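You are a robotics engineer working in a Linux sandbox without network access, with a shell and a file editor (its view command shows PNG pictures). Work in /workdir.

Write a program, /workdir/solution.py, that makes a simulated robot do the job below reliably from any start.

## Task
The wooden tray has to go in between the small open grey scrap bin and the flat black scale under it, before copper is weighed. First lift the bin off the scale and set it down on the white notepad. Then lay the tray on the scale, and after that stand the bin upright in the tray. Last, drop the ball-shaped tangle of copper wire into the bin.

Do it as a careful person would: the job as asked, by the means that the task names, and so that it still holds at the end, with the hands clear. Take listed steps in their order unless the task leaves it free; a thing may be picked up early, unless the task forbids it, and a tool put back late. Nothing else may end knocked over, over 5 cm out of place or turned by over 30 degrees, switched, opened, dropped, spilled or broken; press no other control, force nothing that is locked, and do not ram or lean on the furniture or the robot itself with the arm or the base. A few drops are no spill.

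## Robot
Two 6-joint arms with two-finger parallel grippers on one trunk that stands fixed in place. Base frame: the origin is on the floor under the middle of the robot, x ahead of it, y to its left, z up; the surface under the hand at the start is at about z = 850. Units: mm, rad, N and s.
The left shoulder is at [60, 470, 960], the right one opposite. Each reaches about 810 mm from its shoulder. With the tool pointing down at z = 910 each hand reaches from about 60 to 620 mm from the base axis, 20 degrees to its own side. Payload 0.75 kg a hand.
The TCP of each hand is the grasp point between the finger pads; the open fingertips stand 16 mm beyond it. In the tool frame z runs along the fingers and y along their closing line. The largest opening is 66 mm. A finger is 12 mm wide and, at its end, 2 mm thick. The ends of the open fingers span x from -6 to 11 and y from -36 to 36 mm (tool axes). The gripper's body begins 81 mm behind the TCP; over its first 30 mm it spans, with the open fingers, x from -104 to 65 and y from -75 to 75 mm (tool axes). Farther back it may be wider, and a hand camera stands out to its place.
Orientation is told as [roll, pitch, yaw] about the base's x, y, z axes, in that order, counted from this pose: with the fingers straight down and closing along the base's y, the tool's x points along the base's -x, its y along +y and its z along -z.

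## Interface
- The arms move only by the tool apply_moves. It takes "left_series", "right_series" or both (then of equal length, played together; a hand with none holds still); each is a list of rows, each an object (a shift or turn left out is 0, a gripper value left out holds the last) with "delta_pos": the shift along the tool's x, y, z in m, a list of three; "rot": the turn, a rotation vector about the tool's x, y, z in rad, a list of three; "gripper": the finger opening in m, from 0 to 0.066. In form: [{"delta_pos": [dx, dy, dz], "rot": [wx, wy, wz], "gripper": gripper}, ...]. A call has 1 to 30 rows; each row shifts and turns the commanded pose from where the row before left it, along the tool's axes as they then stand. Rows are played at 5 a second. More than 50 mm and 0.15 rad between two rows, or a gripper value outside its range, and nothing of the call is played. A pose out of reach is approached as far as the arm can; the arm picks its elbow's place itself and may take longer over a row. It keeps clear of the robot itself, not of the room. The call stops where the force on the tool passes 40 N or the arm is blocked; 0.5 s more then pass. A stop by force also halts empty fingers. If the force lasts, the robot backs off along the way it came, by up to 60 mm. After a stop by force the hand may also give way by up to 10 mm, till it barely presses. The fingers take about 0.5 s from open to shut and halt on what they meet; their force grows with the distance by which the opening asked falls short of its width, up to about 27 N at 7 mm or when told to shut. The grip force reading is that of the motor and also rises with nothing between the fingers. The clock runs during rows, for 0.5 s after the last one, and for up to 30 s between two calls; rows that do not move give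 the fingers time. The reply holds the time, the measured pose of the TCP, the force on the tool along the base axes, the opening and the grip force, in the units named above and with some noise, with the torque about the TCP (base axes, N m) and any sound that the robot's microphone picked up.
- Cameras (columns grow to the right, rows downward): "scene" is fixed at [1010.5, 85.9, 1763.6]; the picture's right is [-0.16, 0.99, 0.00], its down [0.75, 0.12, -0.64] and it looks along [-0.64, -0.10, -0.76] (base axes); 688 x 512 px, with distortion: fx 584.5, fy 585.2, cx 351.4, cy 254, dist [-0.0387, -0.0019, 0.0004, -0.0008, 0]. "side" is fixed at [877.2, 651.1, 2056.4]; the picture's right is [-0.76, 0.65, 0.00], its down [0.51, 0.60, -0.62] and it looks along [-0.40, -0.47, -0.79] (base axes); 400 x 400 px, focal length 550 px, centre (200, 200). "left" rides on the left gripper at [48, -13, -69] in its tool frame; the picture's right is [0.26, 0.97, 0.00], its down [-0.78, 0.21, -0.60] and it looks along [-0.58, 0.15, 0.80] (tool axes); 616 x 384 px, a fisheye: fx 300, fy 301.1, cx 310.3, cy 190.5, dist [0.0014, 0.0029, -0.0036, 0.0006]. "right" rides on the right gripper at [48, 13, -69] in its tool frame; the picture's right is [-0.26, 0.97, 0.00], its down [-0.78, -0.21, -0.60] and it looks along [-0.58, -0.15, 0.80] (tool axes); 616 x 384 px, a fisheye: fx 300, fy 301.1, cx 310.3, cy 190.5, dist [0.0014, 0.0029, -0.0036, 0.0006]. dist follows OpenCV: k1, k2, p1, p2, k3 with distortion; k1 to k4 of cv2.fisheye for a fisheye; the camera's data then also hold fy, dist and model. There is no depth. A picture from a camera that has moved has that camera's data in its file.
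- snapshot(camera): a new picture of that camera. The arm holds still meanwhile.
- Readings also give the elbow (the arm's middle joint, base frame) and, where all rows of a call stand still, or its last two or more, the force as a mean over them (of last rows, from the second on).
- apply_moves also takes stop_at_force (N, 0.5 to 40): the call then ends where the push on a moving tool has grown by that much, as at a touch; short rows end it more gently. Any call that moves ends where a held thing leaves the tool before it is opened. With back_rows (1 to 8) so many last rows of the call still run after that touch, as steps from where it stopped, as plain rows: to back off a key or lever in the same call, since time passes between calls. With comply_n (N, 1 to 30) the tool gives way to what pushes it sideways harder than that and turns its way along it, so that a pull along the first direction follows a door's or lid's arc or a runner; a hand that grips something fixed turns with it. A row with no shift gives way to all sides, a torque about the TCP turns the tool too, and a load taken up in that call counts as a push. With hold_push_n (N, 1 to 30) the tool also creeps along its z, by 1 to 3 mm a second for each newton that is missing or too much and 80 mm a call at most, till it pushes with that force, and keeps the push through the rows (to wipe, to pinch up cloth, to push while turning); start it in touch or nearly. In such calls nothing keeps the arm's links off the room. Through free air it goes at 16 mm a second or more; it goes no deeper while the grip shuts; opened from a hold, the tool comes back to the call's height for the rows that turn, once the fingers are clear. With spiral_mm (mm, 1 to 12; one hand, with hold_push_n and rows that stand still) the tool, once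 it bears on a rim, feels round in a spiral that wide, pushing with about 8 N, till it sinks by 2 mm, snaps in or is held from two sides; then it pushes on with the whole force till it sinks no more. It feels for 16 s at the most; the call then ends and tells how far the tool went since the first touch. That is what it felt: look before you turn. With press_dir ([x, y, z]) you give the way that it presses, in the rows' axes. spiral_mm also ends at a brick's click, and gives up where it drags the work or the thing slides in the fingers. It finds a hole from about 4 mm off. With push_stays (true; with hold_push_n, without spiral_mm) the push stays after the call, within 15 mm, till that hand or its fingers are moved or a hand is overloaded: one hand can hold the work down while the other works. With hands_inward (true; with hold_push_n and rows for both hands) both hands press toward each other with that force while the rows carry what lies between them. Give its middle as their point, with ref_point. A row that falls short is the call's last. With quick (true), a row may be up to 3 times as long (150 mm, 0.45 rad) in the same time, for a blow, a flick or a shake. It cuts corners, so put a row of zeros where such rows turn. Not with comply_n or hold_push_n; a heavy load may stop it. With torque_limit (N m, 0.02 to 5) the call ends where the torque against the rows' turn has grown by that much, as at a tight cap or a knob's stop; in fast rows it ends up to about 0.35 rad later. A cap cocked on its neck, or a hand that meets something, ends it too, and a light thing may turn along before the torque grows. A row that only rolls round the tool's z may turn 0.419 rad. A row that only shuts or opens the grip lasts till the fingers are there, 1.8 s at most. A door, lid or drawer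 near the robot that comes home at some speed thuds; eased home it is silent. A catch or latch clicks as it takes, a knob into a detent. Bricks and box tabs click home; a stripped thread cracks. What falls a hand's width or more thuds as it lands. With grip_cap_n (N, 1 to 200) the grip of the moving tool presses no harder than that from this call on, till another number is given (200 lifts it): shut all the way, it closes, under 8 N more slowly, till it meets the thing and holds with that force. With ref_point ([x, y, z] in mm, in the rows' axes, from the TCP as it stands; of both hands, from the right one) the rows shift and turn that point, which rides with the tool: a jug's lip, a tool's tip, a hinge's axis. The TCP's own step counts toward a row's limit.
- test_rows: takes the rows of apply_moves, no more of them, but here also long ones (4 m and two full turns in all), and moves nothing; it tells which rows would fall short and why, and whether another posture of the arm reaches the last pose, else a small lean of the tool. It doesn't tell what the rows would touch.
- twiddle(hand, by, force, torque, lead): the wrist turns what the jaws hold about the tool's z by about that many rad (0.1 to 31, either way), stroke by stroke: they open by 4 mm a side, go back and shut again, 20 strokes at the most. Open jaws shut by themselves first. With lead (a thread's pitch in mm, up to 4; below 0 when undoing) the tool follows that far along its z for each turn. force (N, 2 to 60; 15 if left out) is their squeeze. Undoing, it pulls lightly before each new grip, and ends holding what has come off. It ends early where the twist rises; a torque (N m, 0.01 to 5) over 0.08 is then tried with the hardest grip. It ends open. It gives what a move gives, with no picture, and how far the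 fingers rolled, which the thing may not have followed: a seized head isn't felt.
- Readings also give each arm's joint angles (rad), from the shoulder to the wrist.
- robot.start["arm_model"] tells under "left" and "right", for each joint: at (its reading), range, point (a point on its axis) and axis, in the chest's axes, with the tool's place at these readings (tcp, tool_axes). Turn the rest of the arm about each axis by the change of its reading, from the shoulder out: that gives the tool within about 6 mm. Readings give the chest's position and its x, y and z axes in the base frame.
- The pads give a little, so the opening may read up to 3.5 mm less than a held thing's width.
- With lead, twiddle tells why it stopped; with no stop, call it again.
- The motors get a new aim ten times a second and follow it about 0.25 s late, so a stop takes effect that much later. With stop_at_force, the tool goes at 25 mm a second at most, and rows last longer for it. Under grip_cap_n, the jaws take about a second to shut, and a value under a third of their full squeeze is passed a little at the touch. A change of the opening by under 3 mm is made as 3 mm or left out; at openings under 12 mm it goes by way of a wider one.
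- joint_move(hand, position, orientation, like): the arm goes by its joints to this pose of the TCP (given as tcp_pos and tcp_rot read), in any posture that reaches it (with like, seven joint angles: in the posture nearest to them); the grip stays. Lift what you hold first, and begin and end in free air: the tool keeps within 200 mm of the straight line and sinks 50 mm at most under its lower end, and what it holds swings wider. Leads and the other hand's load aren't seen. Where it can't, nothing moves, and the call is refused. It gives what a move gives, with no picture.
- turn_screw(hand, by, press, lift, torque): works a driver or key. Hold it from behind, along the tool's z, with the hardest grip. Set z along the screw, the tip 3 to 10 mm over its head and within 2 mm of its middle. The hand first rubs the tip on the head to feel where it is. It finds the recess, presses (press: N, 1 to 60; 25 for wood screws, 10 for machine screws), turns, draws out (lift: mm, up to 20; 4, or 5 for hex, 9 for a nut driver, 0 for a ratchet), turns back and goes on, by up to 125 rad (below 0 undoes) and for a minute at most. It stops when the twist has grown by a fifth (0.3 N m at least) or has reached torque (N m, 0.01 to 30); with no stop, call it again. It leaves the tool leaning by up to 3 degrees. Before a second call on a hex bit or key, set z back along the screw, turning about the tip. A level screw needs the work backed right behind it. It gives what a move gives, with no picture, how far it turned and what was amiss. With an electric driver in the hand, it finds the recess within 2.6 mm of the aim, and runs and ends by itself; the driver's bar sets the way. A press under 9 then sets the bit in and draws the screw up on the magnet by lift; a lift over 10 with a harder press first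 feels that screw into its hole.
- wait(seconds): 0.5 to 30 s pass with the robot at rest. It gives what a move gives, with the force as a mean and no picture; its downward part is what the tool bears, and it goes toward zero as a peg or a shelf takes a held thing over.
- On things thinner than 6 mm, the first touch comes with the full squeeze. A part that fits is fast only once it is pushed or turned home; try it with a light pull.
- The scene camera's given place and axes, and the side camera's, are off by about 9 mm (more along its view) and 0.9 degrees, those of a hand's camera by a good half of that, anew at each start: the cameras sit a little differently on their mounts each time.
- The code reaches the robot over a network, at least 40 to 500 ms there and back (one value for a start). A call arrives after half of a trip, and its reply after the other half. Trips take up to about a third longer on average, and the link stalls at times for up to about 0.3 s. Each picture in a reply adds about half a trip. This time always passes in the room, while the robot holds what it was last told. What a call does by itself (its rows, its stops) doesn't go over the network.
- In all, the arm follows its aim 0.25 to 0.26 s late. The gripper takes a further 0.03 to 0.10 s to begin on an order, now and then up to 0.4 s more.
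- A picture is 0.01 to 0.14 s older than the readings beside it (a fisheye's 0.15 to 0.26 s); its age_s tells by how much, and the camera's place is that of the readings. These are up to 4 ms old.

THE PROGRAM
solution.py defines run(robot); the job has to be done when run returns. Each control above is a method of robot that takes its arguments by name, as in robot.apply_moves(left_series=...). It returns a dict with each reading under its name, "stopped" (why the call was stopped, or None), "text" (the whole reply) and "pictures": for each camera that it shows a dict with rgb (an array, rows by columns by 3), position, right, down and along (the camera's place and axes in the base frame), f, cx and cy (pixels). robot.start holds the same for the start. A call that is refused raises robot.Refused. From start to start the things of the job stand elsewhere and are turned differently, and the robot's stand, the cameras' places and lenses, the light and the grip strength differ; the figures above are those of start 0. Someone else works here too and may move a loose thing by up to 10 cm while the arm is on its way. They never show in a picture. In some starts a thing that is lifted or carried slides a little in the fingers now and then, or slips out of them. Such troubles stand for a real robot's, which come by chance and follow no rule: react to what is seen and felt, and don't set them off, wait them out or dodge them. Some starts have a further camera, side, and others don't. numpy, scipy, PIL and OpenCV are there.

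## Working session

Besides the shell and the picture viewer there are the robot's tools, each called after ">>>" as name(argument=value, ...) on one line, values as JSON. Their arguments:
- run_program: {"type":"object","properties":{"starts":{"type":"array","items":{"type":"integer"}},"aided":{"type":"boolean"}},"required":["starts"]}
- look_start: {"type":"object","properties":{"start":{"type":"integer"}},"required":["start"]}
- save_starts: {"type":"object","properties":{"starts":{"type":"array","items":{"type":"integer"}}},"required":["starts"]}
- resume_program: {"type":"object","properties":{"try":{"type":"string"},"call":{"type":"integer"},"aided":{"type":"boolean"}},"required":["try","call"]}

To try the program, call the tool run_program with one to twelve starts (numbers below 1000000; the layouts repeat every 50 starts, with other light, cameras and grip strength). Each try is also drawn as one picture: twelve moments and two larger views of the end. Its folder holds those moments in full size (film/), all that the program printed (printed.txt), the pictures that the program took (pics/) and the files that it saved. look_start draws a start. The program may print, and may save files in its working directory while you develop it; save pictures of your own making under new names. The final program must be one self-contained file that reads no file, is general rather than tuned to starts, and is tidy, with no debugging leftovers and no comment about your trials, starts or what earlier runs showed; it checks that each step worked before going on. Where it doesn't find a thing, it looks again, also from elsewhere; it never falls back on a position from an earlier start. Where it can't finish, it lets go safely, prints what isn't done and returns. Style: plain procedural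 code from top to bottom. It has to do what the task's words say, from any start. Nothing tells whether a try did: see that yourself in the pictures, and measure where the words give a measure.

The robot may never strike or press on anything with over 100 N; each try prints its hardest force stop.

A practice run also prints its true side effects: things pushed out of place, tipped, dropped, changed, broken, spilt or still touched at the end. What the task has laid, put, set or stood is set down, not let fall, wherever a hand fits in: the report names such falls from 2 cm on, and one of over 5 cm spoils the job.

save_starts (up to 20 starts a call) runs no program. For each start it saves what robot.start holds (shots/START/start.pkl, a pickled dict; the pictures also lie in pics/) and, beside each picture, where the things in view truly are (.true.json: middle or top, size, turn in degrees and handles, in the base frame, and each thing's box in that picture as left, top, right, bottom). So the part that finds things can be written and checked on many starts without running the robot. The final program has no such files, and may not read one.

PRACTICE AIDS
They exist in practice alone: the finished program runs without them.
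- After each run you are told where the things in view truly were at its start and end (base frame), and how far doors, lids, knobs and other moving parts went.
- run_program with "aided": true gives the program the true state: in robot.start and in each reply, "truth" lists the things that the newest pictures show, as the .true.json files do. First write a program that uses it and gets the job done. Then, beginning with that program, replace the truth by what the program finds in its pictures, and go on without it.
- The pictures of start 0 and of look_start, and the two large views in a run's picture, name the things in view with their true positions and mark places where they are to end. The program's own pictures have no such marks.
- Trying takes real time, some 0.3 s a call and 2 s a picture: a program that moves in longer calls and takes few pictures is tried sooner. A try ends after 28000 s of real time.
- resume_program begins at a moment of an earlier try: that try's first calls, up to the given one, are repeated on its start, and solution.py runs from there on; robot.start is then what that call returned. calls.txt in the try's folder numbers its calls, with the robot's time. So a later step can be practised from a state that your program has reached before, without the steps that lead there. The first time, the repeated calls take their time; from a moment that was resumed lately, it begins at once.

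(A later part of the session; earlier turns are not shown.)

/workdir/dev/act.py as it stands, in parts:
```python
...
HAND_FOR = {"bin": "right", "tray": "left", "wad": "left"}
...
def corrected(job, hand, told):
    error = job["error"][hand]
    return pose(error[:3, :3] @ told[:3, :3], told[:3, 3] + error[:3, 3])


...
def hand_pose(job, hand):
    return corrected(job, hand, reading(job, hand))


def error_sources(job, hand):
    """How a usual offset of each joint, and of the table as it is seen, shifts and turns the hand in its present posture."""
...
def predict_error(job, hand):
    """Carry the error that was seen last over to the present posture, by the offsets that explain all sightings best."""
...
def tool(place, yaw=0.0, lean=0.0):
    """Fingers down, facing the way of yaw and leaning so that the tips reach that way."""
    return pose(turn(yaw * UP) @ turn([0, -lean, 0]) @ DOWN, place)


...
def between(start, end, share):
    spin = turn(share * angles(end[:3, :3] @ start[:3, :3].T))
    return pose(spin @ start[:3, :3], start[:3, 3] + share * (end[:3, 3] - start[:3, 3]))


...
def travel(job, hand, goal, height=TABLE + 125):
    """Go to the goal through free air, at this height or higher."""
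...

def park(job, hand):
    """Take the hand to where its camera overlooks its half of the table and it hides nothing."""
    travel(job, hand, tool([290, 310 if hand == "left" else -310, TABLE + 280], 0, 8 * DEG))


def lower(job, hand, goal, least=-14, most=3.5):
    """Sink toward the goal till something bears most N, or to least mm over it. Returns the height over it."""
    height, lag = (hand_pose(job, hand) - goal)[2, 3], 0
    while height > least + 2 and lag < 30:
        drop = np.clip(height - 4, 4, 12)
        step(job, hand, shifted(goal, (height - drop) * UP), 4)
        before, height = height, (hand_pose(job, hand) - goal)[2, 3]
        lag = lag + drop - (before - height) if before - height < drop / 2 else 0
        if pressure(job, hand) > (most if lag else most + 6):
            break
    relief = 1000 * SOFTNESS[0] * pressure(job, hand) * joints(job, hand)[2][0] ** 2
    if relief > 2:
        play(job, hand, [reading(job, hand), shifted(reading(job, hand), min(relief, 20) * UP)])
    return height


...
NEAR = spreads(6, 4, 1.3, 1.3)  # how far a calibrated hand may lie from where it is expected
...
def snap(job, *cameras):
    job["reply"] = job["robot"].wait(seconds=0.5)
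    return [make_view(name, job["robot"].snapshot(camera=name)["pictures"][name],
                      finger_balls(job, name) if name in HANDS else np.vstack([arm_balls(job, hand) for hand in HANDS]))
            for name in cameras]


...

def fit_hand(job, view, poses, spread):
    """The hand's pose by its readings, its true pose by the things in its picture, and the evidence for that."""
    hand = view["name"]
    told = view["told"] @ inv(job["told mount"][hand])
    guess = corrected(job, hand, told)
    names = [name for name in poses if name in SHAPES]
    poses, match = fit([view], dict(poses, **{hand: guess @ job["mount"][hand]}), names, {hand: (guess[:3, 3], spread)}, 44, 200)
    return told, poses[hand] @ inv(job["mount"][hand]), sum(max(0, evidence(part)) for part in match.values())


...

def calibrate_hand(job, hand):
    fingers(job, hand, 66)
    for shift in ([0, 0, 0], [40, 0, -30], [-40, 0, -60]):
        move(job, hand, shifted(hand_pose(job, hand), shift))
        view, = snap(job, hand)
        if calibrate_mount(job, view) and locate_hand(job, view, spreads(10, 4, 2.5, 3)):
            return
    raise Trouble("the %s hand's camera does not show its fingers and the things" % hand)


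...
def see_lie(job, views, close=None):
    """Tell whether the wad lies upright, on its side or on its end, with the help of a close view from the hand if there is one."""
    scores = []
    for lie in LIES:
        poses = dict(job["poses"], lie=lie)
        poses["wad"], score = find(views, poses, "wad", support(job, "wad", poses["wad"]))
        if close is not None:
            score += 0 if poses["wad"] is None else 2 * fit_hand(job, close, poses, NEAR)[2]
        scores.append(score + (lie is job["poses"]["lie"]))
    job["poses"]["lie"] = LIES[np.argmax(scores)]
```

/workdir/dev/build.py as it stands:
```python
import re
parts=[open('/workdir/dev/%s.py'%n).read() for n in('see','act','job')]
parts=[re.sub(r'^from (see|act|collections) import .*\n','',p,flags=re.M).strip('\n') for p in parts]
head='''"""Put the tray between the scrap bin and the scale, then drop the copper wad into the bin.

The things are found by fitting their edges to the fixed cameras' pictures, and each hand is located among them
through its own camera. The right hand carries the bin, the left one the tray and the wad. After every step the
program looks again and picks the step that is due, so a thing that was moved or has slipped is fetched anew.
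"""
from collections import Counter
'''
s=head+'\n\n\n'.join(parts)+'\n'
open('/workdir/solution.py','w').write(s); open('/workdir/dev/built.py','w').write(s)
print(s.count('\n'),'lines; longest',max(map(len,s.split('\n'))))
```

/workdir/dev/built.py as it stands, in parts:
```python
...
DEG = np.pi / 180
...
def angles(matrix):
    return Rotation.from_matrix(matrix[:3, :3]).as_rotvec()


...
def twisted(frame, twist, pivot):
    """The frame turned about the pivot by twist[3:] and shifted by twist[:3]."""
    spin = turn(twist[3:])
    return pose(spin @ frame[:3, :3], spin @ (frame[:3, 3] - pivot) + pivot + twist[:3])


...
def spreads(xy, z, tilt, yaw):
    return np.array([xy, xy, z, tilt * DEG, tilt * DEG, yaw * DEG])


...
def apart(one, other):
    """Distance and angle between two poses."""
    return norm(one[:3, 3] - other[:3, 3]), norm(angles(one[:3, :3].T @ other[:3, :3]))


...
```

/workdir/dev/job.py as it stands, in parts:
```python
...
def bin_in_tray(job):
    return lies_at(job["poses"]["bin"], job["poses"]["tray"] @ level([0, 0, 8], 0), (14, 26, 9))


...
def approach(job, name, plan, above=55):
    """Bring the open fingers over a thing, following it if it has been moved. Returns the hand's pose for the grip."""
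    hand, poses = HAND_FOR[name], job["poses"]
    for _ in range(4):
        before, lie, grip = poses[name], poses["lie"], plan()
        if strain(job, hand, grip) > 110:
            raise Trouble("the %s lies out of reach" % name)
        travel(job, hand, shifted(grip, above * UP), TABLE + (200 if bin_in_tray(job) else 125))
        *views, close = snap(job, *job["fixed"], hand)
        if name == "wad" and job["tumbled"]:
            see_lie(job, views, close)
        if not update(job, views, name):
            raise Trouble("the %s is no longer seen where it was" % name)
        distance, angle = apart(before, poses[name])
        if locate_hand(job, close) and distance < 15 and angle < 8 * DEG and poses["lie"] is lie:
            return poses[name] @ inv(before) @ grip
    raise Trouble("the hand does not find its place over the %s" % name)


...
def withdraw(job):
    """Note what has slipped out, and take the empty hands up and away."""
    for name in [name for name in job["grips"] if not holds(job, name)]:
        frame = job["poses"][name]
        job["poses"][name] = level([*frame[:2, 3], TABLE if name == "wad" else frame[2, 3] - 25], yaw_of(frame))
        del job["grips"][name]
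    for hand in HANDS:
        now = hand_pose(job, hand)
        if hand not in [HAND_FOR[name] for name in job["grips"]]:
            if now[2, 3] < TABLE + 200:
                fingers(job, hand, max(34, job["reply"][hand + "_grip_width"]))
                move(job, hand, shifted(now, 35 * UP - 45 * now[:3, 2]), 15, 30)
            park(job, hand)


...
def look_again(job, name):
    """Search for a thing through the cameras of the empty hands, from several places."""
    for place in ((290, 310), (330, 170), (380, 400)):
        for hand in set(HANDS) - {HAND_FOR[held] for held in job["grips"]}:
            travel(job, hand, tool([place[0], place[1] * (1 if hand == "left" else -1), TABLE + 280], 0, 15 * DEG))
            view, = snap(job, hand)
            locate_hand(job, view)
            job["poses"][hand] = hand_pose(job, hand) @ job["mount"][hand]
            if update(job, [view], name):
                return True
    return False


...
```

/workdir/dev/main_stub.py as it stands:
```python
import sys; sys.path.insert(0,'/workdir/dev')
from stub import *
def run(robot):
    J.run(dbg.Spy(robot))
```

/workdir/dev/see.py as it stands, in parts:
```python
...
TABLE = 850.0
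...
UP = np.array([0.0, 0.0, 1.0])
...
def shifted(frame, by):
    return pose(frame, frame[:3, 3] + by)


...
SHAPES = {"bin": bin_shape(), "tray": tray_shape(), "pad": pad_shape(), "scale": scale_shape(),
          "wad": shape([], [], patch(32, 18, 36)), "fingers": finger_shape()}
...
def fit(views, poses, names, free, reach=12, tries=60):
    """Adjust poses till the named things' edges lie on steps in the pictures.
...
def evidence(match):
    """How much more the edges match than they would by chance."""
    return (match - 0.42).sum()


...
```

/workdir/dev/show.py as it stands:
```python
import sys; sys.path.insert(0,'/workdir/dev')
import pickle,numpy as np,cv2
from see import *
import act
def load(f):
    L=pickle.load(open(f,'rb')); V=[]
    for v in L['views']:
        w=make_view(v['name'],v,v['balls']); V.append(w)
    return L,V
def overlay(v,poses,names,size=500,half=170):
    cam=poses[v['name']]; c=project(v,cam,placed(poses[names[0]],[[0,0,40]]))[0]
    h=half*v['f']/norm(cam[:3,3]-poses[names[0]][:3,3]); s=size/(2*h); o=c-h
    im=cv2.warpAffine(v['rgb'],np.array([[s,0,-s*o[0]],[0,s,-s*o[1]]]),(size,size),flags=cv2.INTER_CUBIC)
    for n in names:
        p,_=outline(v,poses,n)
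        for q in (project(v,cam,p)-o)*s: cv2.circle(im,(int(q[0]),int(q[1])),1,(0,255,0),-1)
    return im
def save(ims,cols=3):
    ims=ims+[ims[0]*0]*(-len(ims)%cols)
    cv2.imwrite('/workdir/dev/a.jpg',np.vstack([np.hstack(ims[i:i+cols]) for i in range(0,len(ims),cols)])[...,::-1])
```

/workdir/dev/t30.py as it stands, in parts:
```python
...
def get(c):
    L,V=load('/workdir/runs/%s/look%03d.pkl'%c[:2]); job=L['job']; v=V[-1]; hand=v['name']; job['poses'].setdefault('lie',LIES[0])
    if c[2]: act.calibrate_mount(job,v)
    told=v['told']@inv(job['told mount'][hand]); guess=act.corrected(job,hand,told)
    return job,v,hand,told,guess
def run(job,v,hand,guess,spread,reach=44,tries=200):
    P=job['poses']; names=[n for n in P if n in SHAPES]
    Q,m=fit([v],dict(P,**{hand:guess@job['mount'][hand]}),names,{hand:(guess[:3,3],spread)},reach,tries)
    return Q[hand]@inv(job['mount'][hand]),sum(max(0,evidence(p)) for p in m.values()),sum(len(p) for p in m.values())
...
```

```bash
cd /workdir/dev; cat > t31.py <<'E'
from t30 import *
np.set_printoptions(precision=1,suppress=True,linewidth=200)
R=pickle.load(open('t30.pkl','rb'))
print('time',np.mean([r[7] for r in R]),np.mean([r[8] for r in R]))
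k=0;w=0
for c,hand,told,guess,A,B,C,*_ in R:
    d,a=act.apart(A[0],C[0])
    if c[0]=='038_start104' and c[1] not in (10,13,24,90,192,196,276): continue
    if (d>5 or a>1.5*DEG) or c[0]=='038_start104':
        k+=1
        if C[1]>A[1]+1.5 or c[0]=='038_start104': print(c[0],c[1],'cal'*c[2],hand[0],'n%d A%.0f B%.0f C%.0f'%(A[2],A[1],B[1],C[1]),'A',(A[0]-guess)[:3,3],angles(A[0]@inv(guess))/DEG,'C',(C[0]-guess)[:3,3],angles(C[0]@inv(guess))/DEG)
        else: w+=1
print(k,w)
r=np.array([(x[4][1],x[4][2]) for x in R]); print(np.percentile(r[:,0]/np.maximum(r[:,1],1),[1,5,10,25,50,75,90]).round(2).tolist())
E
python3 t31.py
```

```text
time 0.08782353028912042 0.28305907467660235
020_start32 164  l n26 A7 B10 C9 A [ 0.4 -1.9  1.3] [1.2 0.3 0.1] C [-0.4 -6.3  1.9] [4.3 0.6 1.8]
022_start1 202  l n34 A7 B9 C9 A [-11.6 -11.1   5.1] [-0.9  0.2 -1.9] C [-10.3  -9.5   5.1] [-2.2  1.3 -3.4]
022_start1 206  l n36 A6 B9 C10 A [-11.4 -11.5   5.4] [-0.5  0.2 -1.4] C [ -8.3 -10.9   4.9] [-0.9  1.8 -4.3]
022_start1 210  l n34 A7 B10 C10 A [-11.1 -10.4   5.5] [-1.5  0.6 -1.4] C [-10.5  -9.    4.9] [-2.4  0.7 -3.3]
022_start1 214  l n36 A8 B9 C10 A [-11.  -11.    4.9] [-0.9  0.2 -1.9] C [-10.1  -9.4   4.8] [-2.2  0.9 -3.4]
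022_start1 239  l n36 A8 B9 C10 A [-10.7 -10.6   4.9] [-1.3  0.8 -2.4] C [-10.6  -8.9   4.6] [-2.6  0.6 -3.5]
022_start1 243  l n35 A8 B10 C10 A [-10.8 -10.3   5.2] [-1.6  0.9 -1.8] C [-10.8  -9.4   4.4] [-2.   0.5 -4. ]
022_start1 247  l n33 A6 B9 C9 A [-11.2 -10.4   5.4] [-1.6  0.4 -0.7] C [-8.  -9.2  4.8] [-2.4  2.1 -4.2]
022_start1 272  l n35 A8 B9 C10 A [-11.1 -10.9   5. ] [-0.9  0.1 -2. ] C [-10.9  -8.9   4.6] [-2.5  0.2 -3.1]
022_start1 276  l n35 A7 B9 C11 A [-11.  -10.9   5.2] [-0.9 -0.2 -1.9] C [-9.2 -9.4  5.1] [-2.2  1.  -3.6]
022_start1 301  l n34 A7 B10 C10 A [-11.4  -9.5   5. ] [-2.5  1.  -1.4] C [-10.4  -9.1   4.5] [-2.5  0.9 -3.5]
022_start1 305  l n37 A7 B10 C11 A [-11.2 -10.5   5. ] [-1.2  0.1 -2.1] C [-10.8  -8.6   4.8] [-2.7  0.3 -3.5]
022_start1 309  l n35 A7 B10 C10 A [-11.  -10.5   5.7] [-1.5  0.4 -1. ] C [-9.8 -8.1  4.9] [-3.2  1.  -4.3]
022_start1 313  l n36 A7 B12 C10 A [-11.   -9.8   5.1] [-2.2  0.6 -1.3] C [-10.3  -8.4   4.4] [-3.   0.7 -4. ]
022_start1 434  l n58 A13 B17 C22 A [0.7 0.1 1.1] [-0.4  0.5 -1.1] C [-1.6  2.9  0.6] [-2.5  0.1 -1.2]
022_start3 13 cal r n115 A41 B46 C46 A [-2.6 -8.2  1.7] [ 1.  -1.2 -2.4] C [ -4.9 -15.4  -1.4] [ 2.3 -1.7 -2.1]
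022_start4 89  l n26 A4 B12 C12 A [ -9.3 -13.5   2.5] [-0.8  0.2 -0. ] C [-14.4 -18.    2.4] [ 1.8 -0.2 -0.9]
022_start4 97  l n28 A4 B12 C12 A [-10.9 -14.9   3. ] [ 0.   0.4 -0.1] C [-14.1 -17.8   2.6] [ 1.8  0.  -0.9]
022_start4 118  l n26 A3 B11 C12 A [ -7.4 -12.6   1.8] [-0.8  0.   0.1] C [-13.6 -18.    2.6] [ 1.8  0.4 -0.9]
022_start4 122  l n26 A3 B12 C12 A [ -7.9 -13.2   2.3] [-0.7  0.2 -0. ] C [-14.2 -18.    2.5] [ 1.8 -0.1 -1.2]
022_start4 126  l n28 A1 B12 C12 A [ -5.5 -11.7   1.3] [-0.8 -0.1  0.1] C [-14.2 -18.    2.5] [ 1.8 -0.1 -0.9]
022_start4 130  l n28 A4 B13 C13 A [ -9.8 -14.5   2.7] [-0.1  0.3 -0.1] C [-13.9 -17.9   2.6] [ 1.9  0.2 -1.6]
022_start4 151  l n26 A3 B12 C12 A [ -6.9 -12.5   1.8] [-0.6  0.1  0. ] C [-14.3 -18.    2.6] [ 1.9  0.  -1.4]
022_start4 155  l n26 A2 B12 C12 A [ -6.2 -12.2   1.7] [-0.7 -0.1  0.1] C [-14.4 -17.9   2.6] [ 1.8 -0.3 -1.2]
022_start4 159  l n28 A9 B13 C13 A [-12.7 -16.8   3.3] [ 0.9  0.5 -0.3] C [-14.3 -17.6   2.5] [ 1.7 -0.3 -1.3]
022_start4 163  l n28 A2 B12 C13 A [ -6.9 -12.5   2.1] [-0.9  0.1 -0. ] C [-14.3 -17.8   2.6] [ 1.8 -0.1 -1.4]
022_start7 180  l n188 A2 B19 C20 A [-0.9 -2.8  0.3] [ 0.5 -0.4  2.1] C [-10.   -2.2   1.5] [ 0.9  4.  -3.9]
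022_start7 262  l n23 A9 B11 C11 A [ 7.7 -6.4  9.5] [-0.5 -0.5  1.3] C [ 7.5 -5.1  8.7] [-1.6 -2.   3.4]
022_start7 328  l n23 A10 B11 C12 A [ 7.5 -6.4  9.3] [-0.5 -0.6  1. ] C [ 7.1 -5.4  8.3] [-1.3 -2.3  3.1]
022_start7 332  l n23 A10 B12 C12 A [ 7.9 -6.2  9.1] [-0.6 -0.7  1.3] C [ 6.7 -4.8  8.5] [-1.9 -2.5  2.9]
022_start7 612  l n75 A19 B23 C23 A [ 1.9 -6.   1. ] [-1.7 -1.7  1.8] C [ 0.  -6.8  0.7] [-1.2 -3.3  2.3]
023_start17 24  r n120 A37 B41 C41 A [ 4.6 -3.4 -0.3] [-0.3  0.1 -0.2] C [-2.3 -2.9 -1.2] [-1.  -1.1 -0.1]
023_start20 210  l n28 A6 B8 C8 A [ 0.6 -1.6 -0.5] [0.3 0.8 0.9] C [ 2.5 -4.8  0.7] [3.1 3.  2.4]
023_start20 214  l n28 A7 B9 C9 A [ 0.5 -1.8 -0.6] [0.5 0.7 1.1] C [ 2.5 -5.9  0.7] [4.  3.2 2.7]
025_start13 444  r n112 A39 B42 C42 A [ 0.5  0.5 -2. ] [ 0.4 -0.6 -0.3] C [-1.4  4.5  3.3] [-0.5 -0.6 -0.7]
025_start2 118  l n185 A55 B57 C57 A [ 0.5  1.3 -0.5] [-0.2  0.7 -0.7] C [0.5 5.4 4.5] [ 0.1  2.2 -0.6]
025_start2 327  r n170 A0 B4 C4 A [ 2.6  8.9 -3.8] [-2.9 -0.  -1.5] C [10.4 18.7 -0.8] [-6.1  1.5  0.1]
028_start13 226  l n47 A6 B8 C8 A [-1.3 -0.   1.3] [ 0.6 -0.5  0.4] C [-4.9 -1.5  2.3] [ 2.3 -2.1  2.1]
028_start13 252  l n57 A0 B7 C5 A [-2.2  3.9 -0.5] [-0.2 -0.6  1. ] C [ 4.7 14.  -1.8] [-2.1  6.1 -1.1]
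028_start13 257  l n56 A7 B15 C15 A [ 1.3 -0.9 -0.3] [ 0.6  0.7 -1. ] C [ 1.8  3.3 -0.6] [-3.5  2.2  0.8]
029_start13 225 cal l n45 A6 B8 C11 A [ 2.  -3.9  0.4] [ 0.1 -2.2  3.7] C [-9.4  2.8 -1.6] [-3.6 -8.6  2.7]
029_start13 233 cal l n49 A5 B6 C8 A [ 1.7 -3.1  0.6] [-0.6 -2.2  2.6] C [-7.6  0.9 -1.4] [-2.5 -7.7  1.7]
030_start13 221 cal l n49 A4 B6 C6 A [ 2.7 -6.3 -1.1] [ 3.  -2.6 -1.4] C [ 1.6 -3.7  0.4] [ 0.1 -2.3  3.8]
031_start13 249  l n66 A11 B13 C13 A [-2.4  2.8  1. ] [ 1.4 -0.1 -0.7] C [0.8 1.3 4.3] [-0.1  1.9  1.6]
035_start52 345  l n29 A6 B10 C11 A [-1.6 -2.5  3.5] [-0.1 -1.1  0.4] C [-8.7 -0.4  0.5] [-2.4 -7.6  1.6]
035_start52 425  l n30 A9 B11 C11 A [ 2.1  0.2 -0.1] [ 0.   0.8 -0.3] C [ 8.9 -1.4  0.3] [ 0.9  5.  -0.3]
035_start52 488  l n29 A10 B12 C12 A [2.  0.  0.6] [ 0.2  0.6 -0.6] C [ 6.9 -1.6  0.9] [ 1.2  3.5 -0.9]
035_start68 257  l n37 A8 B11 C12 A [ 1.9  0.6 -1.7] [-0.8  0.9  0.3] C [ 9.5  4.2 -1.3] [-3.6  7.5  1.7]
035_start68 279  l n35 A8 B12 C13 A [2.5 0.6 0.1] [-0.6  0.9 -0.3] C [10.5  3.8  0.4] [-2.9  7.9  0.5]
035_start68 301  l n36 A9 B13 C14 A [2.8 0.6 0.4] [-0.7  1.1 -0.7] C [10.4  4.2  0.3] [-3.3  7.6 -0. ]
035_start68 323  l n29 A4 B12 C13 A [ 5.2 -2.7 -0. ] [-0.1  4.4 -1.7] C [8.7 0.4 0.1] [-3.5  7.2 -1.8]
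035_start68 330  l n48 A12 B19 C19 A [ 4.2  0.8 -0.5] [-0.4  1.5 -0.7] C [12.1  3.6 -0.2] [-2.5  8.4  0.8]
035_start68 353  l n34 A8 B13 C14 A [2.6 0.1 0.9] [-0.7  1.5 -0.9] C [9.6 1.6 1.1] [-1.8  7.5 -0.4]
035_start68 375  l n29 A10 B12 C13 A [ 2.5 -9.  -0.5] [-0.4  4.2 -1.9] C [ 3.5 -7.5 -0.4] [-1.7  5.1 -3.2]
035_start68 444  l n29 A11 B13 C13 A [1.3 0.3 0.3] [-0.9  1.  -0.7] C [2.1 2.8 0.4] [-3.4  1.7 -0.8]
036_start68 263 cal l n35 A12 B16 C16 A [ 4.2  1.3 -1.3] [-1.7  2.7  1.3] C [16.3  5.3 -2.6] [-3.7 10.7  2.8]
038_start104 10 cal l n179 A21 B37 C36 A [ -0.5 -21.3  -1. ] [-2.  -1.3 -1.6] C [ -7.5 -35.1   2.6] [ 1.2 -3.9 -2. ]
038_start104 13 cal r n126 A46 B46 C46 A [ -6.9 -25.9   7.4] [-0.3 -0.9 -1.7] C [ -6.9 -26.    7.5] [-0.3 -0.9 -1.7]
038_start104 24  r n108 A24 B23 C24 A [-10.    2.4  -3.5] [-0.2  0.5  0.5] C [-11.6   1.5  -6.7] [ 0.2 -0.5  0.7]
038_start104 90  l n21 A0 B5 C7 A [ 1.3 -6.1  3.8] [-0.5 -0.2 -0. ] C [ -9.2 -24.4   8.2] [ 1.8 -1.4  0.2]
038_start104 192  l n88 A8 B20 C19 A [  4.4 -11.    7. ] [ 1.  -1.6 -2.7] C [  0.3 -23.1   7. ] [ 2.4 -1.9 -3.3]
038_start104 196  l n114 A0 B20 C20 A [-5.5 -3.6  6.1] [ 0.3 -2.2 -2.8] C [  0.8 -22.9   7.3] [ 2.3 -1.6 -3.2]
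038_start104 276  l n145 A13 B16 C16 A [-11.9  -2.4  -6.7] [ 2.1 -0.1  1. ] C [-12.3  -3.1  -6.5] [ 2.9 -0.3  0.9]
149 86
[0.03, 0.13, 0.19, 0.29, 0.34, 0.4, 0.45]
```

```bash
cd /workdir/dev; cat > t32.py <<'E'
from t30 import *
import sys
def chain(job,v,hand,guess,fs):
    for f in fs: r=run(job,v,hand,guess,f*act.NEAR,int(36+8*f),int(200*f)); guess=r[0]
    return r
OPT=[(1,),(2.5,1),(4,1),(4,2,1),(3,1.5,1),(5,2,1)]
def one(a):
    cv2.setNumThreads(1)
    c,ref,sc=a; job,v,hand,told,guess=get(c); rng=np.random.default_rng(c[1]+sum(map(ord,c[0]))); out=[]
    for k in range(3):
        tw=rng.normal(size=6)*spreads(17,6,3,3.5); g=twisted(ref,tw,ref[:3,3])
        out.append((c,tw,sc,[(lambda r:(r[1],)+act.apart(r[0],ref))(chain(job,v,hand,g,fs)) for fs in OPT]))
    return out
if __name__=='__main__':
    R=pickle.load(open('t30.pkl','rb')); C=[(r[0],r[6][0],r[6][1]) for r in R if r[0][2] and r[0][1]<20]
    print(len(C),np.percentile([c[2] for c in C],[0,2,5,10,50,90]))
    O=sum(mp.Pool().map(one,C,1),[]); pickle.dump(O,open('t32.pkl','wb'))
    S=np.array([o[3] for o in O]); good=(S[:,:,1]<6)&(S[:,:,2]<1.7*DEG)|(S[:,:,0]>np.array([o[2] for o in O])[:,None]-1)
    print(OPT,good.mean(0))
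    for ids in ([0,1],[0,1,2],[1,2],[0,3],[0,1,3],[1,3],[1,5],[0,1,5]):
        b=np.array(ids)[S[:,ids,0].argmax(1)]; print(ids,good[np.arange(len(b)),b].mean())
E
export OMP_NUM_THREADS=1 OPENBLAS_NUM_THREADS=1; time timeout 570 python3 t32.py
```

```text
100 [ 15.31980581  25.41580182  29.3530194   33.63373566  53.80103697
 100.6564951 ]
real	9m30.009s
user	0m0.384s
sys	0m0.045s
```

```bash
cd /workdir/dev; pkill -f t32.py; sed -i 's/^OPT=.*/OPT=[(1,),(2.5,1),(4,1),(4,2,1)]/; s/for k in range(3)/for k in range(2)/; s/for ids in (.*):/for ids in ([0,1],[0,1,2],[1,2],[0,3],[0,1,3],[1,3]):/' t32.py; export OMP_NUM_THREADS=1 OPENBLAS_NUM_THREADS=1; time timeout 570 python3 t32.py
```

```text
100 [ 15.31980581  25.41580182  29.3530194   33.63373566  53.80103697
 100.6564951 ]
[(1,), (2.5, 1), (4, 1), (4, 2, 1)] [0.475 0.95  0.955 0.96 ]
[0, 1] 0.95
[0, 1, 2] 0.97
[1, 2] 0.97
[0, 3] 0.96
[0, 1, 3] 0.975
[1, 3] 0.975
real	4m21.365s
user	7m54.857s
sys	0m31.381s
```

```bash
cd /workdir; python3 - <<'E'
p='/workdir/dev/act.py'; s=open(p).read()
a=s.index('def fit_hand('); b=s.index('def calibrate_hand(')
new='''def fit_hand(job, view, poses, widths=(1,)):
    """The hand's pose by its readings, its true pose by the things in its picture, and the evidence for that.

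    The search goes in rounds, each so many times as wide as usual.
    """
    hand, mount = view["name"], job["mount"][view["name"]]
    told = view["told"] @ inv(job["told mount"][hand])
    true, names = corrected(job, hand, told), [name for name in poses if name in SHAPES]
    for width in widths:
        free = {hand: (true[:3, 3], width * NEAR)}
        fitted, match = fit([view], dict(poses, **{hand: true @ mount}), names, free, int(36 + 8 * width), int(200 * width))
        true = fitted[hand] @ inv(mount)
    return told, true, sum(max(0, evidence(part)) for part in match.values())


def locate_hand(job, view):
    """Note how the hand lies off its readings. Returns whether its picture showed enough for that.

    Once the hand has been sighted, the wider of two searches counts only if it matches clearly better.
    """
    hand = view["name"]
    searches, margin, least = (([1], [2.5, 1]), 6, 3) if job["sightings"][hand] else (([2.5, 1], [4, 2, 1]), 0, 12)
    usual, wider = (fit_hand(job, view, job["poses"], widths) for widths in searches)
    told, true, score = wider if wider[2] > usual[2] + margin else usual
    if score < least:
        return False
    error = np.append((true - told)[:3, 3], angles(true[:3, :3] @ told[:3, :3].T))
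    job["sightings"][hand].append((error_sources(job, hand), error))
    predict_error(job, hand)
    return True


'''
s=s[:a]+new+s[b:]
s=s.replace('locate_hand(job, view, spreads(10, 4, 2.5, 3))','locate_hand(job, view)').replace('fit_hand(job, close, poses, NEAR)','fit_hand(job, close, poses)')
a=s.index('def park('); b=s.index('def lower(')
s=s[:a]+'''def parking(hand):
    """Where a hand's camera overlooks its half of the table and the hand hides nothing."""
    return tool([290, 310 if hand == "left" else -310, TABLE + 280], 0, 8 * DEG)


'''+s[b:]
open(p,'w').write(s)
p='/workdir/dev/job.py'; s=open(p).read()
s=s.replace('            park(job, hand)','            travel(job, hand, parking(hand))')
s=s.replace('''    hand, poses = HAND_FOR[name], job["poses"]
    for _ in range(4):
        before, lie''','''    hand, poses, height = HAND_FOR[name], job["poses"], TABLE + (200 if bin_in_tray(job) else 125)
    for _ in range(4):
        before, lie''')
s=s.replace('shifted(grip, above * UP), TABLE + (200 if bin_in_tray(job) else 125))','shifted(grip, above * UP), height)')
old='''        if locate_hand(job, close) and distance < 15 and angle < 8 * DEG and poses["lie"] is lie:
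'''
new='''        if not locate_hand(job, close):
            travel(job, hand, between(hand_pose(job, hand), parking(hand), 0.4), height)
            locate_hand(job, *snap(job, hand))
        elif distance < 15 and angle < 8 * DEG and poses["lie"] is lie:
'''
assert old in s; s=s.replace(old,new)
open(p,'w').write(s)
E
grep -n "park\b\|park(\|NEAR\|fit_hand" dev/act.py dev/job.py dev/see.py; head -8 dev/job.py; python3 dev/build.py; cp dev/main_stub.py solution.py
```

```text
dev/act.py:200:NEAR = spreads(6, 4, 1.3, 1.3)  # how far a calibrated hand may lie from where it is expected
dev/act.py:265:def fit_hand(job, view, poses, widths=(1,)):
dev/act.py:274:        free = {hand: (true[:3, 3], width * NEAR)}
dev/act.py:287:    usual, wider = (fit_hand(job, view, job["poses"], widths) for widths in searches)
dev/act.py:344:            score += 0 if poses["wad"] is None else 2 * fit_hand(job, close, poses)[2]
dev/see.py:196:    values = cv2.remap(image, flat, None, cv2.INTER_LINEAR, borderMode=cv2.BORDER_REPLICATE)
from collections import Counter
from act import *


# ---------------------------------------------------------------- planning

HELD_OPENINGS = {"bin": (0.8, 9), "tray": (6, 19), "wad": (45, 67)}
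SKEW = 25 * DEG  # by so much the wad may lie askew for the fingers to go round it
1296 lines; longest 137
```

>>> run_program(starts=[104,103,105,106,110,111,112,114,118,122,131,132], aided=true)

```text
start 104: the program ran to its end; ended at 520 s after 324 calls; force stops 0; side effects: none; picture: runs/039_start104/film.png
truly, at the start (base frame, mm): parts bin middle [460.0, -10.0, 931.0], turned 90.0 degrees; notepad middle [397.0, -291.0, 854.0], turned 179.0 degrees; wooden tray middle [383.0, 255.0, 865.0], turned -175.0 degrees; kitchen scale pan top [458.0, -10.0, 868.0], turned -90.0 degrees; wooden tray top [383.0, 255.0, 858.0], turned -175.0 degrees; tangled copper wad middle [649.0, 138.0, 886.0], turned 6.0 degrees; parts bin top [460.0, -10.0, 873.0], turned 90.0 degrees; kitchen scale middle [440.0, -10.0, 859.0], turned -90.0 degrees; steel rule middle [624.0, -514.0, 851.0], turned 122.0 degrees
truly, at the end (base frame, mm): parts bin middle [468.0, -11.0, 938.0], turned -179.0 degrees; notepad middle [397.0, -291.0, 854.0], turned 179.0 degrees; wooden tray middle [472.0, -10.0, 883.0], turned 90.0 degrees; kitchen scale pan top [458.0, -10.0, 868.0], turned -90.0 degrees; wooden tray top [472.0, -10.0, 876.0], turned 90.0 degrees; tangled copper wad middle [443.0, 53.0, 928.0], turned 26.0 degrees; parts bin top [468.0, -11.0, 880.0], turned -179.0 degrees; kitchen scale tare button middle [354.0, -65.0, 869.0], slid to -0.0 (shut 0.0, open 2.0); kitchen scale middle [440.0, -10.0, 859.0], turned -90.0 degrees; varnish tin lid middle [600.0, -260.0, 857.0], turned 90.0 degrees; copper wire hank middle [622.0, 290.0, 858.0], turned 42.0 degrees; green scrap carton middle [674.0, 354.0, 915.0], turned 51.0 degrees
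truly, parts that move: kitchen scale tare button slides from 0 (shut) to 2 (open) mm: -0 at the start, -0 to -0 on the way, -0 at the end; small red pliers handle turns from 0 (shut) to 32 (open) degrees: 0 at the start, 0 to 0 on the way, 0 at the end
The job is done.

start 103: the program ran to its end; ended at 373 s after 265 calls; force stops 0; side effects: none; picture: runs/039_start103/film.png
truly, at the start (base frame, mm): parts bin middle [460.0, -10.0, 931.0], turned 90.0 degrees; notepad middle [338.0, -266.0, 854.0], turned -177.0 degrees; wooden tray middle [370.0, 255.0, 865.0], turned 176.0 degrees; kitchen scale pan top [458.0, -10.0, 868.0], turned -90.0 degrees; wooden tray top [370.0, 255.0, 858.0], turned 176.0 degrees; tangled copper wad middle [591.0, 129.0, 886.0], turned -93.0 degrees; parts bin top [460.0, -10.0, 873.0], turned 90.0 degrees; kitchen scale middle [440.0, -10.0, 859.0], turned -90.0 degrees; steel rule middle [624.0, -514.0, 851.0], turned 122.0 degrees
truly, at the end (base frame, mm): parts bin middle [470.0, -39.0, 938.0], turned 179.0 degrees; notepad middle [338.0, -266.0, 854.0], turned -177.0 degrees; wooden tray middle [468.0, -38.0, 883.0], turned 90.0 degrees; tangled copper wad middle [462.0, -16.0, 916.0], turned -99.0 degrees; kitchen scale tare button middle [354.0, -65.0, 869.0], slid to -0.0 (shut 0.0, open 2.0); varnish tin lid middle [600.0, -260.0, 857.0], turned 90.0 degrees; copper wire hank middle [622.0, 290.0, 858.0], turned 42.0 degrees; kitchen scale middle [440.0, -10.0, 859.0], turned -90.0 degrees
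truly, parts that move: kitchen scale tare button slides from 0 (shut) to 2 (open) mm: -0 at the start, -0 to -0 on the way, -0 at the end; small red pliers handle turns from 0 (shut) to 32 (open) degrees: 0 at the start, 0 to 0 on the way, 0 at the end
The job is done.

start 105: the program ran to its end; ended at 393 s after 263 calls; force stops 0; side effects: none; picture: runs/039_start105/film.png
truly, at the start (base frame, mm): parts bin middle [460.0, 40.0, 931.0], turned 90.0 degrees; notepad middle [394.0, -256.0, 854.0], turned -10.0 degrees; wooden tray middle [366.0, 285.0, 865.0], turned 97.0 degrees; kitchen scale pan top [458.0, 40.0, 868.0], turned -90.0 degrees; wooden tray top [366.0, 285.0, 858.0], turned 97.0 degrees; tangled copper wad middle [590.0, 186.0, 886.0], turned -92.0 degrees; parts bin top [460.0, 40.0, 873.0], turned 90.0 degrees; kitchen scale middle [440.0, 40.0, 859.0], turned -90.0 degrees; steel rule middle [624.0, -464.0, 851.0], turned 122.0 degrees
truly, at the end (base frame, mm): parts bin middle [471.0, 16.0, 938.0], turned -180.0 degrees; notepad middle [394.0, -256.0, 854.0], turned -10.0 degrees; wooden tray middle [470.0, 19.0, 883.0], turned 90.0 degrees; kitchen scale pan top [458.0, 40.0, 868.0], turned -90.0 degrees; wooden tray top [470.0, 19.0, 876.0], turned 90.0 degrees; tangled copper wad middle [473.0, 61.0, 916.0], turned -153.0 degrees; parts bin top [471.0, 16.0, 880.0], turned -180.0 degrees; kitchen scale tare button middle [354.0, -15.0, 869.0], slid to -0.0 (shut 0.0, open 2.0); varnish tin lid middle [600.0, -210.0, 857.0], turned 90.0 degrees; kitchen scale middle [440.0, 40.0, 859.0], turned -90.0 degrees; copper wire hank middle [622.0, 340.0, 858.0], turned 42.0 degrees; green scrap carton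 middle [674.0, 404.0, 915.0], turned 51.0 degrees
truly, parts that move: kitchen scale tare button slides from 0 (shut) to 2 (open) mm: 1.1 at the start, -0 to 1.4 on the way, -0 at the end; small red pliers handle turns from 0 (shut) to 32 (open) degrees: 0 at the start, 0 to 0 on the way, 0 at the end
The job is done.

start 106: the program ran to its end; ended at 402 s after 267 calls; force stops 0; side effects: none; picture: runs/039_start106/film.png
truly, at the start (base frame, mm): parts bin middle [460.0, -10.0, 931.0], turned 90.0 degrees; notepad middle [374.0, -329.0, 854.0], turned 173.0 degrees; wooden tray middle [384.0, 272.0, 865.0], turned 177.0 degrees; kitchen scale pan top [458.0, -10.0, 868.0], turned -90.0 degrees; wooden tray top [384.0, 272.0, 858.0], turned 177.0 degrees; tangled copper wad middle [637.0, 136.0, 886.0], turned -85.0 degrees; parts bin top [460.0, -10.0, 873.0], turned 90.0 degrees; kitchen scale middle [440.0, -10.0, 859.0], turned -90.0 degrees
truly, at the end (base frame, mm): parts bin middle [468.0, -9.0, 938.0], turned -180.0 degrees; notepad middle [374.0, -329.0, 854.0], turned 173.0 degrees; wooden tray middle [469.0, -11.0, 883.0], turned 90.0 degrees; kitchen scale pan top [458.0, -10.0, 868.0], turned -90.0 degrees; wooden tray top [469.0, -11.0, 876.0], turned 90.0 degrees; tangled copper wad middle [476.0, 57.0, 910.0], turned 41.0 degrees; parts bin top [468.0, -9.0, 880.0], turned -180.0 degrees; kitchen scale tare button middle [354.0, -65.0, 869.0], slid to -0.0 (shut 0.0, open 2.0); varnish tin lid middle [600.0, -260.0, 857.0], turned 90.0 degrees; copper wire hank middle [621.0, 290.0, 858.0], turned 42.0 degrees; kitchen scale middle [440.0, -10.0, 859.0], turned -90.0 degrees; green scrap carton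 middle [674.0, 354.0, 915.0], turned 51.0 degrees
truly, parts that move: kitchen scale tare button slides from 0 (shut) to 2 (open) mm: -0 at the start, -0 to -0 on the way, -0 at the end; small red pliers handle turns from 0 (shut) to 32 (open) degrees: 0 at the start, 0 to 0 on the way, 0 at the end
The job is done.

start 110: the program ran to its end; ended at 449 s after 351 calls; force stops 1, the hardest at 40 N; side effects: none; picture: runs/039_start110/film.png
truly, at the start (base frame, mm): parts bin middle [460.0, 40.0, 931.0], turned 90.0 degrees; notepad middle [341.0, -243.0, 854.0], turned -157.0 degrees; wooden tray middle [383.0, 373.0, 865.0], turned 74.0 degrees; kitchen scale pan top [458.0, 40.0, 868.0], turned -90.0 degrees; wooden tray top [383.0, 373.0, 858.0], turned 73.0 degrees; tangled copper wad middle [604.0, 176.0, 886.0], turned 83.0 degrees; parts bin top [460.0, 40.0, 873.0], turned 90.0 degrees; kitchen scale middle [440.0, 40.0, 859.0], turned -90.0 degrees; steel rule middle [624.0, -464.0, 851.0], turned 122.0 degrees
truly, at the end (base frame, mm): parts bin middle [459.0, 6.0, 938.0], turned 0.0 degrees; notepad middle [341.0, -243.0, 854.0], turned -157.0 degrees; wooden tray middle [466.0, 11.0, 883.0], turned 91.0 degrees; kitchen scale pan top [458.0, 40.0, 868.0], turned -90.0 degrees; wooden tray top [466.0, 11.0, 876.0], turned 91.0 degrees; tangled copper wad middle [415.0, 277.0, 886.0], turned 49.0 degrees; parts bin top [459.0, 6.0, 880.0], turned 0.0 degrees; kitchen scale tare button middle [354.0, -15.0, 869.0], slid to -0.0 (shut 0.0, open 2.0); kitchen scale middle [440.0, 40.0, 859.0], turned -90.0 degrees; spliced lead middle [600.0, -20.0, 853.0], turned 102.0 degrees; varnish tin lid middle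 [600.0, -210.0, 857.0], turned 90.0 degrees; copper wire hank middle [622.0, 340.0, 858.0], turned 42.0 degrees
truly, parts that move: kitchen scale tare button slides from 0 (shut) to 2 (open) mm: 1.1 at the start, -0 to 1.1 on the way, -0 at the end; small red pliers handle turns from 0 (shut) to 32 (open) degrees: 0 at the start, 0 to 0 on the way, 0 at the end
Trouble: the right arm stopped in row 4 (right hand): the force on the tool passed its limit at 40 N (the readings are from after the stop); the commanded pose is now the measured one
Trouble: the right hand does not get to its place
Trouble: the right hand does not get to its place
Trouble: the right hand does not get to its place
Trouble: the right hand does not get to its place
Trouble: the right hand does not get to its place
Trouble: the right hand does not get to its place
Trouble: the right hand does not get to its place
Not done: drop the copper wad into the bin

start 111: the program ran to its end; ended at 346 s after 268 calls; force stops 0; side effects: none; picture: runs/039_start111/film.png
truly, at the start (base frame, mm): parts bin middle [460.0, -60.0, 931.0], turned 90.0 degrees; notepad middle [367.0, -311.0, 854.0], turned 79.0 degrees; wooden tray middle [370.0, 203.0, 865.0], turned 15.0 degrees; kitchen scale pan top [458.0, -60.0, 868.0], turned -90.0 degrees; wooden tray top [370.0, 203.0, 858.0], turned 15.0 degrees; tangled copper wad middle [603.0, 87.0, 886.0], turned 77.0 degrees; parts bin top [460.0, -60.0, 873.0], turned 90.0 degrees; kitchen scale middle [440.0, -60.0, 859.0], turned -90.0 degrees
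truly, at the end (base frame, mm): parts bin middle [471.0, -70.0, 938.0], turned 179.0 degrees; notepad middle [367.0, -311.0, 854.0], turned 79.0 degrees; wooden tray middle [467.0, -72.0, 883.0], turned -90.0 degrees; tangled copper wad middle [491.0, 1.0, 919.0], turned 57.0 degrees; kitchen scale tare button middle [354.0, -115.0, 869.0], slid to -0.0 (shut 0.0, open 2.0); kitchen scale middle [440.0, -60.0, 859.0], turned -90.0 degrees; varnish tin lid middle [600.0, -310.0, 857.0], turned 90.0 degrees; copper wire hank middle [622.0, 240.0, 858.0], turned 42.0 degrees
truly, parts that move: kitchen scale tare button slides from 0 (shut) to 2 (open) mm: -0 at the start, -0 to -0 on the way, -0 at the end; small red pliers handle turns from 0 (shut) to 32 (open) degrees: 0 at the start, 0 to 0 on the way, 0 at the end
The job is done.

start 112: the program ran to its end; ended at 325 s after 258 calls; force stops 0; side effects: none; picture: runs/039_start112/film.png
truly, at the start (base frame, mm): parts bin middle [460.0, 40.0, 931.0], turned 90.0 degrees; notepad middle [392.0, -219.0, 854.0], turned 101.0 degrees; wooden tray middle [410.0, 280.0, 865.0], turned -90.0 degrees; kitchen scale pan top [458.0, 40.0, 868.0], turned -90.0 degrees; wooden tray top [410.0, 280.0, 858.0], turned -90.0 degrees; tangled copper wad middle [609.0, 186.0, 886.0], turned -77.0 degrees; parts bin top [460.0, 40.0, 873.0], turned 90.0 degrees; kitchen scale middle [440.0, 40.0, 859.0], turned -90.0 degrees; steel rule middle [624.0, -464.0, 851.0], turned 122.0 degrees
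truly, at the end (base frame, mm): parts bin middle [468.0, 14.0, 938.0], turned -179.0 degrees; notepad middle [392.0, -219.0, 854.0], turned 101.0 degrees; wooden tray middle [470.0, 16.0, 883.0], turned -90.0 degrees; tangled copper wad middle [456.0, -1.0, 910.0], turned 132.0 degrees; kitchen scale tare button middle [354.0, -15.0, 869.0], slid to -0.0 (shut 0.0, open 2.0); kitchen scale middle [440.0, 40.0, 859.0], turned -90.0 degrees; varnish tin lid middle [600.0, -210.0, 857.0], turned 90.0 degrees; copper wire hank middle [622.0, 340.0, 858.0], turned 42.0 degrees
truly, parts that move: kitchen scale tare button slides from 0 (shut) to 2 (open) mm: -0 at the start, -0 to -0 on the way, -0 at the end; small red pliers handle turns from 0 (shut) to 32 (open) degrees: 0 at the start, 0 to 0 on the way, 0 at the end
The job is done.

start 114: the program ran to its end; ended at 492 s after 293 calls; force stops 1, the hardest at 40 N; side effects: none; picture: runs/039_start114/film.png
truly, at the start (base frame, mm): parts bin middle [460.0, -60.0, 931.0], turned 90.0 degrees; notepad middle [365.0, -306.0, 854.0], turned 114.0 degrees; wooden tray middle [367.0, 246.0, 865.0], turned 73.0 degrees; kitchen scale pan top [458.0, -60.0, 868.0], turned -90.0 degrees; wooden tray top [367.0, 246.0, 858.0], turned 73.0 degrees; tangled copper wad middle [629.0, 76.0, 886.0], turned 102.0 degrees; parts bin top [460.0, -60.0, 873.0], turned 90.0 degrees; kitchen scale middle [440.0, -60.0, 859.0], turned -90.0 degrees
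truly, at the end (base frame, mm): parts bin middle [468.0, -66.0, 938.0], turned -180.0 degrees; notepad middle [365.0, -306.0, 854.0], turned 114.0 degrees; wooden tray middle [467.0, -67.0, 883.0], turned 90.0 degrees; kitchen scale pan top [458.0, -60.0, 868.0], turned -90.0 degrees; wooden tray top [467.0, -67.0, 876.0], turned 90.0 degrees; tangled copper wad middle [485.0, -15.0, 916.0], turned 89.0 degrees; parts bin top [468.0, -66.0, 880.0], turned -180.0 degrees; kitchen scale tare button middle [354.0, -115.0, 869.0], slid to -0.0 (shut 0.0, open 2.0); kitchen scale middle [440.0, -60.0, 859.0], turned -90.0 degrees; varnish tin lid middle [600.0, -310.0, 857.0], turned 90.0 degrees; copper wire hank middle [621.0, 240.0, 858.0], turned 42.0 degrees; green scrap carton middle [674.0, 304.0, 915.0], turned 51.0 degrees
truly, parts that move: kitchen scale tare button slides from 0 (shut) to 2 (open) mm: -0 at the start, -0 to -0 on the way, -0 at the end; small red pliers handle turns from 0 (shut) to 32 (open) degrees: 0 at the start, 0 to 0 on the way, 0 at the end
Trouble: the left arm stopped in row 2 (left hand): the force on the tool passed its limit at 40 N (the readings are from after the stop); the commanded pose is now the measured one
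The job is done.

start 118: the program ran to its end; ended at 375 s after 257 calls; force stops 0; side effects: none; picture: runs/039_start118/film.png
truly, at the start (base frame, mm): parts bin middle [510.0, 40.0, 931.0], turned 90.0 degrees; notepad middle [452.0, -251.0, 854.0], turned 163.0 degrees; wooden tray middle [421.0, 397.0, 865.0], turned -74.0 degrees; kitchen scale pan top [508.0, 40.0, 868.0], turned -90.0 degrees; wooden tray top [421.0, 397.0, 858.0], turned -74.0 degrees; tangled copper wad middle [670.0, 170.0, 886.0], turned 90.0 degrees; parts bin top [510.0, 40.0, 873.0], turned 90.0 degrees; kitchen scale middle [490.0, 40.0, 859.0], turned -90.0 degrees
truly, at the end (base frame, mm): parts bin middle [514.0, 65.0, 938.0], turned 178.0 degrees; notepad middle [452.0, -251.0, 854.0], turned 163.0 degrees; wooden tray middle [517.0, 64.0, 883.0], turned -92.0 degrees; tangled copper wad middle [529.0, 62.0, 910.0], turned -174.0 degrees; kitchen scale tare button middle [404.0, -15.0, 869.0], slid to -0.0 (shut 0.0, open 2.0); kitchen scale middle [490.0, 40.0, 859.0], turned -90.0 degrees
truly, parts that move: kitchen scale tare button slides from 0 (shut) to 2 (open) mm: -0 at the start, -0 to -0 on the way, -0 at the end; small red pliers handle turns from 0 (shut) to 32 (open) degrees: 0 at the start, 0 to 0 on the way, 0 at the end
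The job is done.

start 122: the program ran to its end; ended at 370 s after 273 calls; force stops 0; side effects: none; picture: runs/039_start122/film.png
truly, at the start (base frame, mm): parts bin middle [460.0, -10.0, 931.0], turned 90.0 degrees; notepad middle [366.0, -316.0, 854.0], turned -146.0 degrees; wooden tray middle [395.0, 230.0, 865.0], turned 180.0 degrees; kitchen scale pan top [458.0, -10.0, 868.0], turned -90.0 degrees; wooden tray top [395.0, 230.0, 858.0], turned 180.0 degrees; tangled copper wad middle [628.0, 159.0, 886.0], turned 92.0 degrees; parts bin top [460.0, -10.0, 873.0], turned 90.0 degrees; kitchen scale middle [440.0, -10.0, 859.0], turned -90.0 degrees; steel rule middle [624.0, -514.0, 851.0], turned 122.0 degrees
truly, at the end (base frame, mm): parts bin middle [467.0, -10.0, 938.0], turned -179.0 degrees; notepad middle [366.0, -316.0, 854.0], turned -146.0 degrees; wooden tray middle [470.0, -10.0, 883.0], turned 90.0 degrees; wooden tray top [470.0, -10.0, 876.0], turned 90.0 degrees; tangled copper wad middle [453.0, -30.0, 910.0], turned -139.0 degrees; parts bin top [467.0, -10.0, 880.0], turned -179.0 degrees; kitchen scale tare button middle [354.0, -65.0, 869.0], slid to -0.0 (shut 0.0, open 2.0); varnish tin lid middle [600.0, -260.0, 857.0], turned 90.0 degrees; kitchen scale middle [440.0, -10.0, 859.0], turned -90.0 degrees; copper wire hank middle [622.0, 290.0, 858.0], turned 42.0 degrees; green scrap carton middle [674.0, 354.0, 915.0], turned 51.0 degrees
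truly, parts that move: kitchen scale tare button slides from 0 (shut) to 2 (open) mm: -0 at the start, -0 to -0 on the way, -0 at the end; small red pliers handle turns from 0 (shut) to 32 (open) degrees: 0 at the start, 0 to 0 on the way, 0 at the end
The job is done.

start 131: the program ran to its end; ended at 479 s after 365 calls; force stops 0; side effects: none; picture: runs/039_start131/film.png
truly, at the start (base frame, mm): parts bin middle [460.0, -10.0, 931.0], turned 90.0 degrees; notepad middle [369.0, -279.0, 854.0], turned -36.0 degrees; wooden tray middle [373.0, 249.0, 865.0], turned -111.0 degrees; kitchen scale pan top [458.0, -10.0, 868.0], turned -90.0 degrees; wooden tray top [373.0, 249.0, 858.0], turned -111.0 degrees; tangled copper wad middle [597.0, 139.0, 886.0], turned 176.0 degrees; parts bin top [460.0, -10.0, 873.0], turned 90.0 degrees; kitchen scale middle [440.0, -10.0, 859.0], turned -90.0 degrees
truly, at the end (base frame, mm): parts bin middle [469.0, -22.0, 938.0], turned -180.0 degrees; notepad middle [369.0, -279.0, 854.0], turned -36.0 degrees; wooden tray middle [469.0, -21.0, 883.0], turned -90.0 degrees; tangled copper wad middle [466.0, 30.0, 916.0], turned -141.0 degrees; kitchen scale tare button middle [354.0, -65.0, 869.0], slid to -0.0 (shut 0.0, open 2.0); varnish tin lid middle [600.0, -260.0, 857.0], turned 90.0 degrees; copper wire hank middle [622.0, 290.0, 858.0], turned 42.0 degrees; kitchen scale middle [440.0, -10.0, 859.0], turned -90.0 degrees; green scrap carton middle [674.0, 354.0, 915.0], turned 51.0 degrees
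truly, parts that move: kitchen scale tare button slides from 0 (shut) to 2 (open) mm: -0 at the start, -0 to -0 on the way, -0 at the end
Trouble: the right arm stopped in row 1 (right hand): the held thing left the tool; the commanded pose is now the measured one
Trouble: the left arm stopped in row 5 (left hand): the held thing left the tool; the commanded pose is now the measured one
The job is done.

start 132: the program ran to its end; ended at 484 s after 325 calls; force stops 0; side effects: none; picture: runs/039_start132/film.png
truly, at the start (base frame, mm): parts bin middle [510.0, 40.0, 931.0], turned 90.0 degrees; notepad middle [472.0, -187.0, 854.0], turned -180.0 degrees; wooden tray middle [414.0, 313.0, 865.0], turned -178.0 degrees; kitchen scale pan top [508.0, 40.0, 868.0], turned -90.0 degrees; wooden tray top [414.0, 313.0, 858.0], turned -178.0 degrees; tangled copper wad middle [691.0, 169.0, 886.0], turned -22.0 degrees; parts bin top [510.0, 40.0, 873.0], turned 90.0 degrees; kitchen scale middle [490.0, 40.0, 859.0], turned -90.0 degrees
truly, at the end (base frame, mm): parts bin middle [513.0, 32.0, 938.0], turned -180.0 degrees; notepad middle [472.0, -187.0, 854.0], turned -180.0 degrees; wooden tray middle [520.0, 33.0, 883.0], turned 90.0 degrees; tangled copper wad middle [480.0, 106.0, 929.0], turned 41.0 degrees; kitchen scale tare button middle [404.0, -15.0, 869.0], slid to -0.0 (shut 0.0, open 2.0); kitchen scale middle [490.0, 40.0, 859.0], turned -90.0 degrees
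truly, parts that move: kitchen scale tare button slides from 0 (shut) to 2 (open) mm: 1.1 at the start, -0 to 1.1 on the way, -0 at the end; small red pliers handle turns from 0 (shut) to 32 (open) degrees: 0 at the start, 0 to 0 on the way, 0 at the end
The job is done.
```

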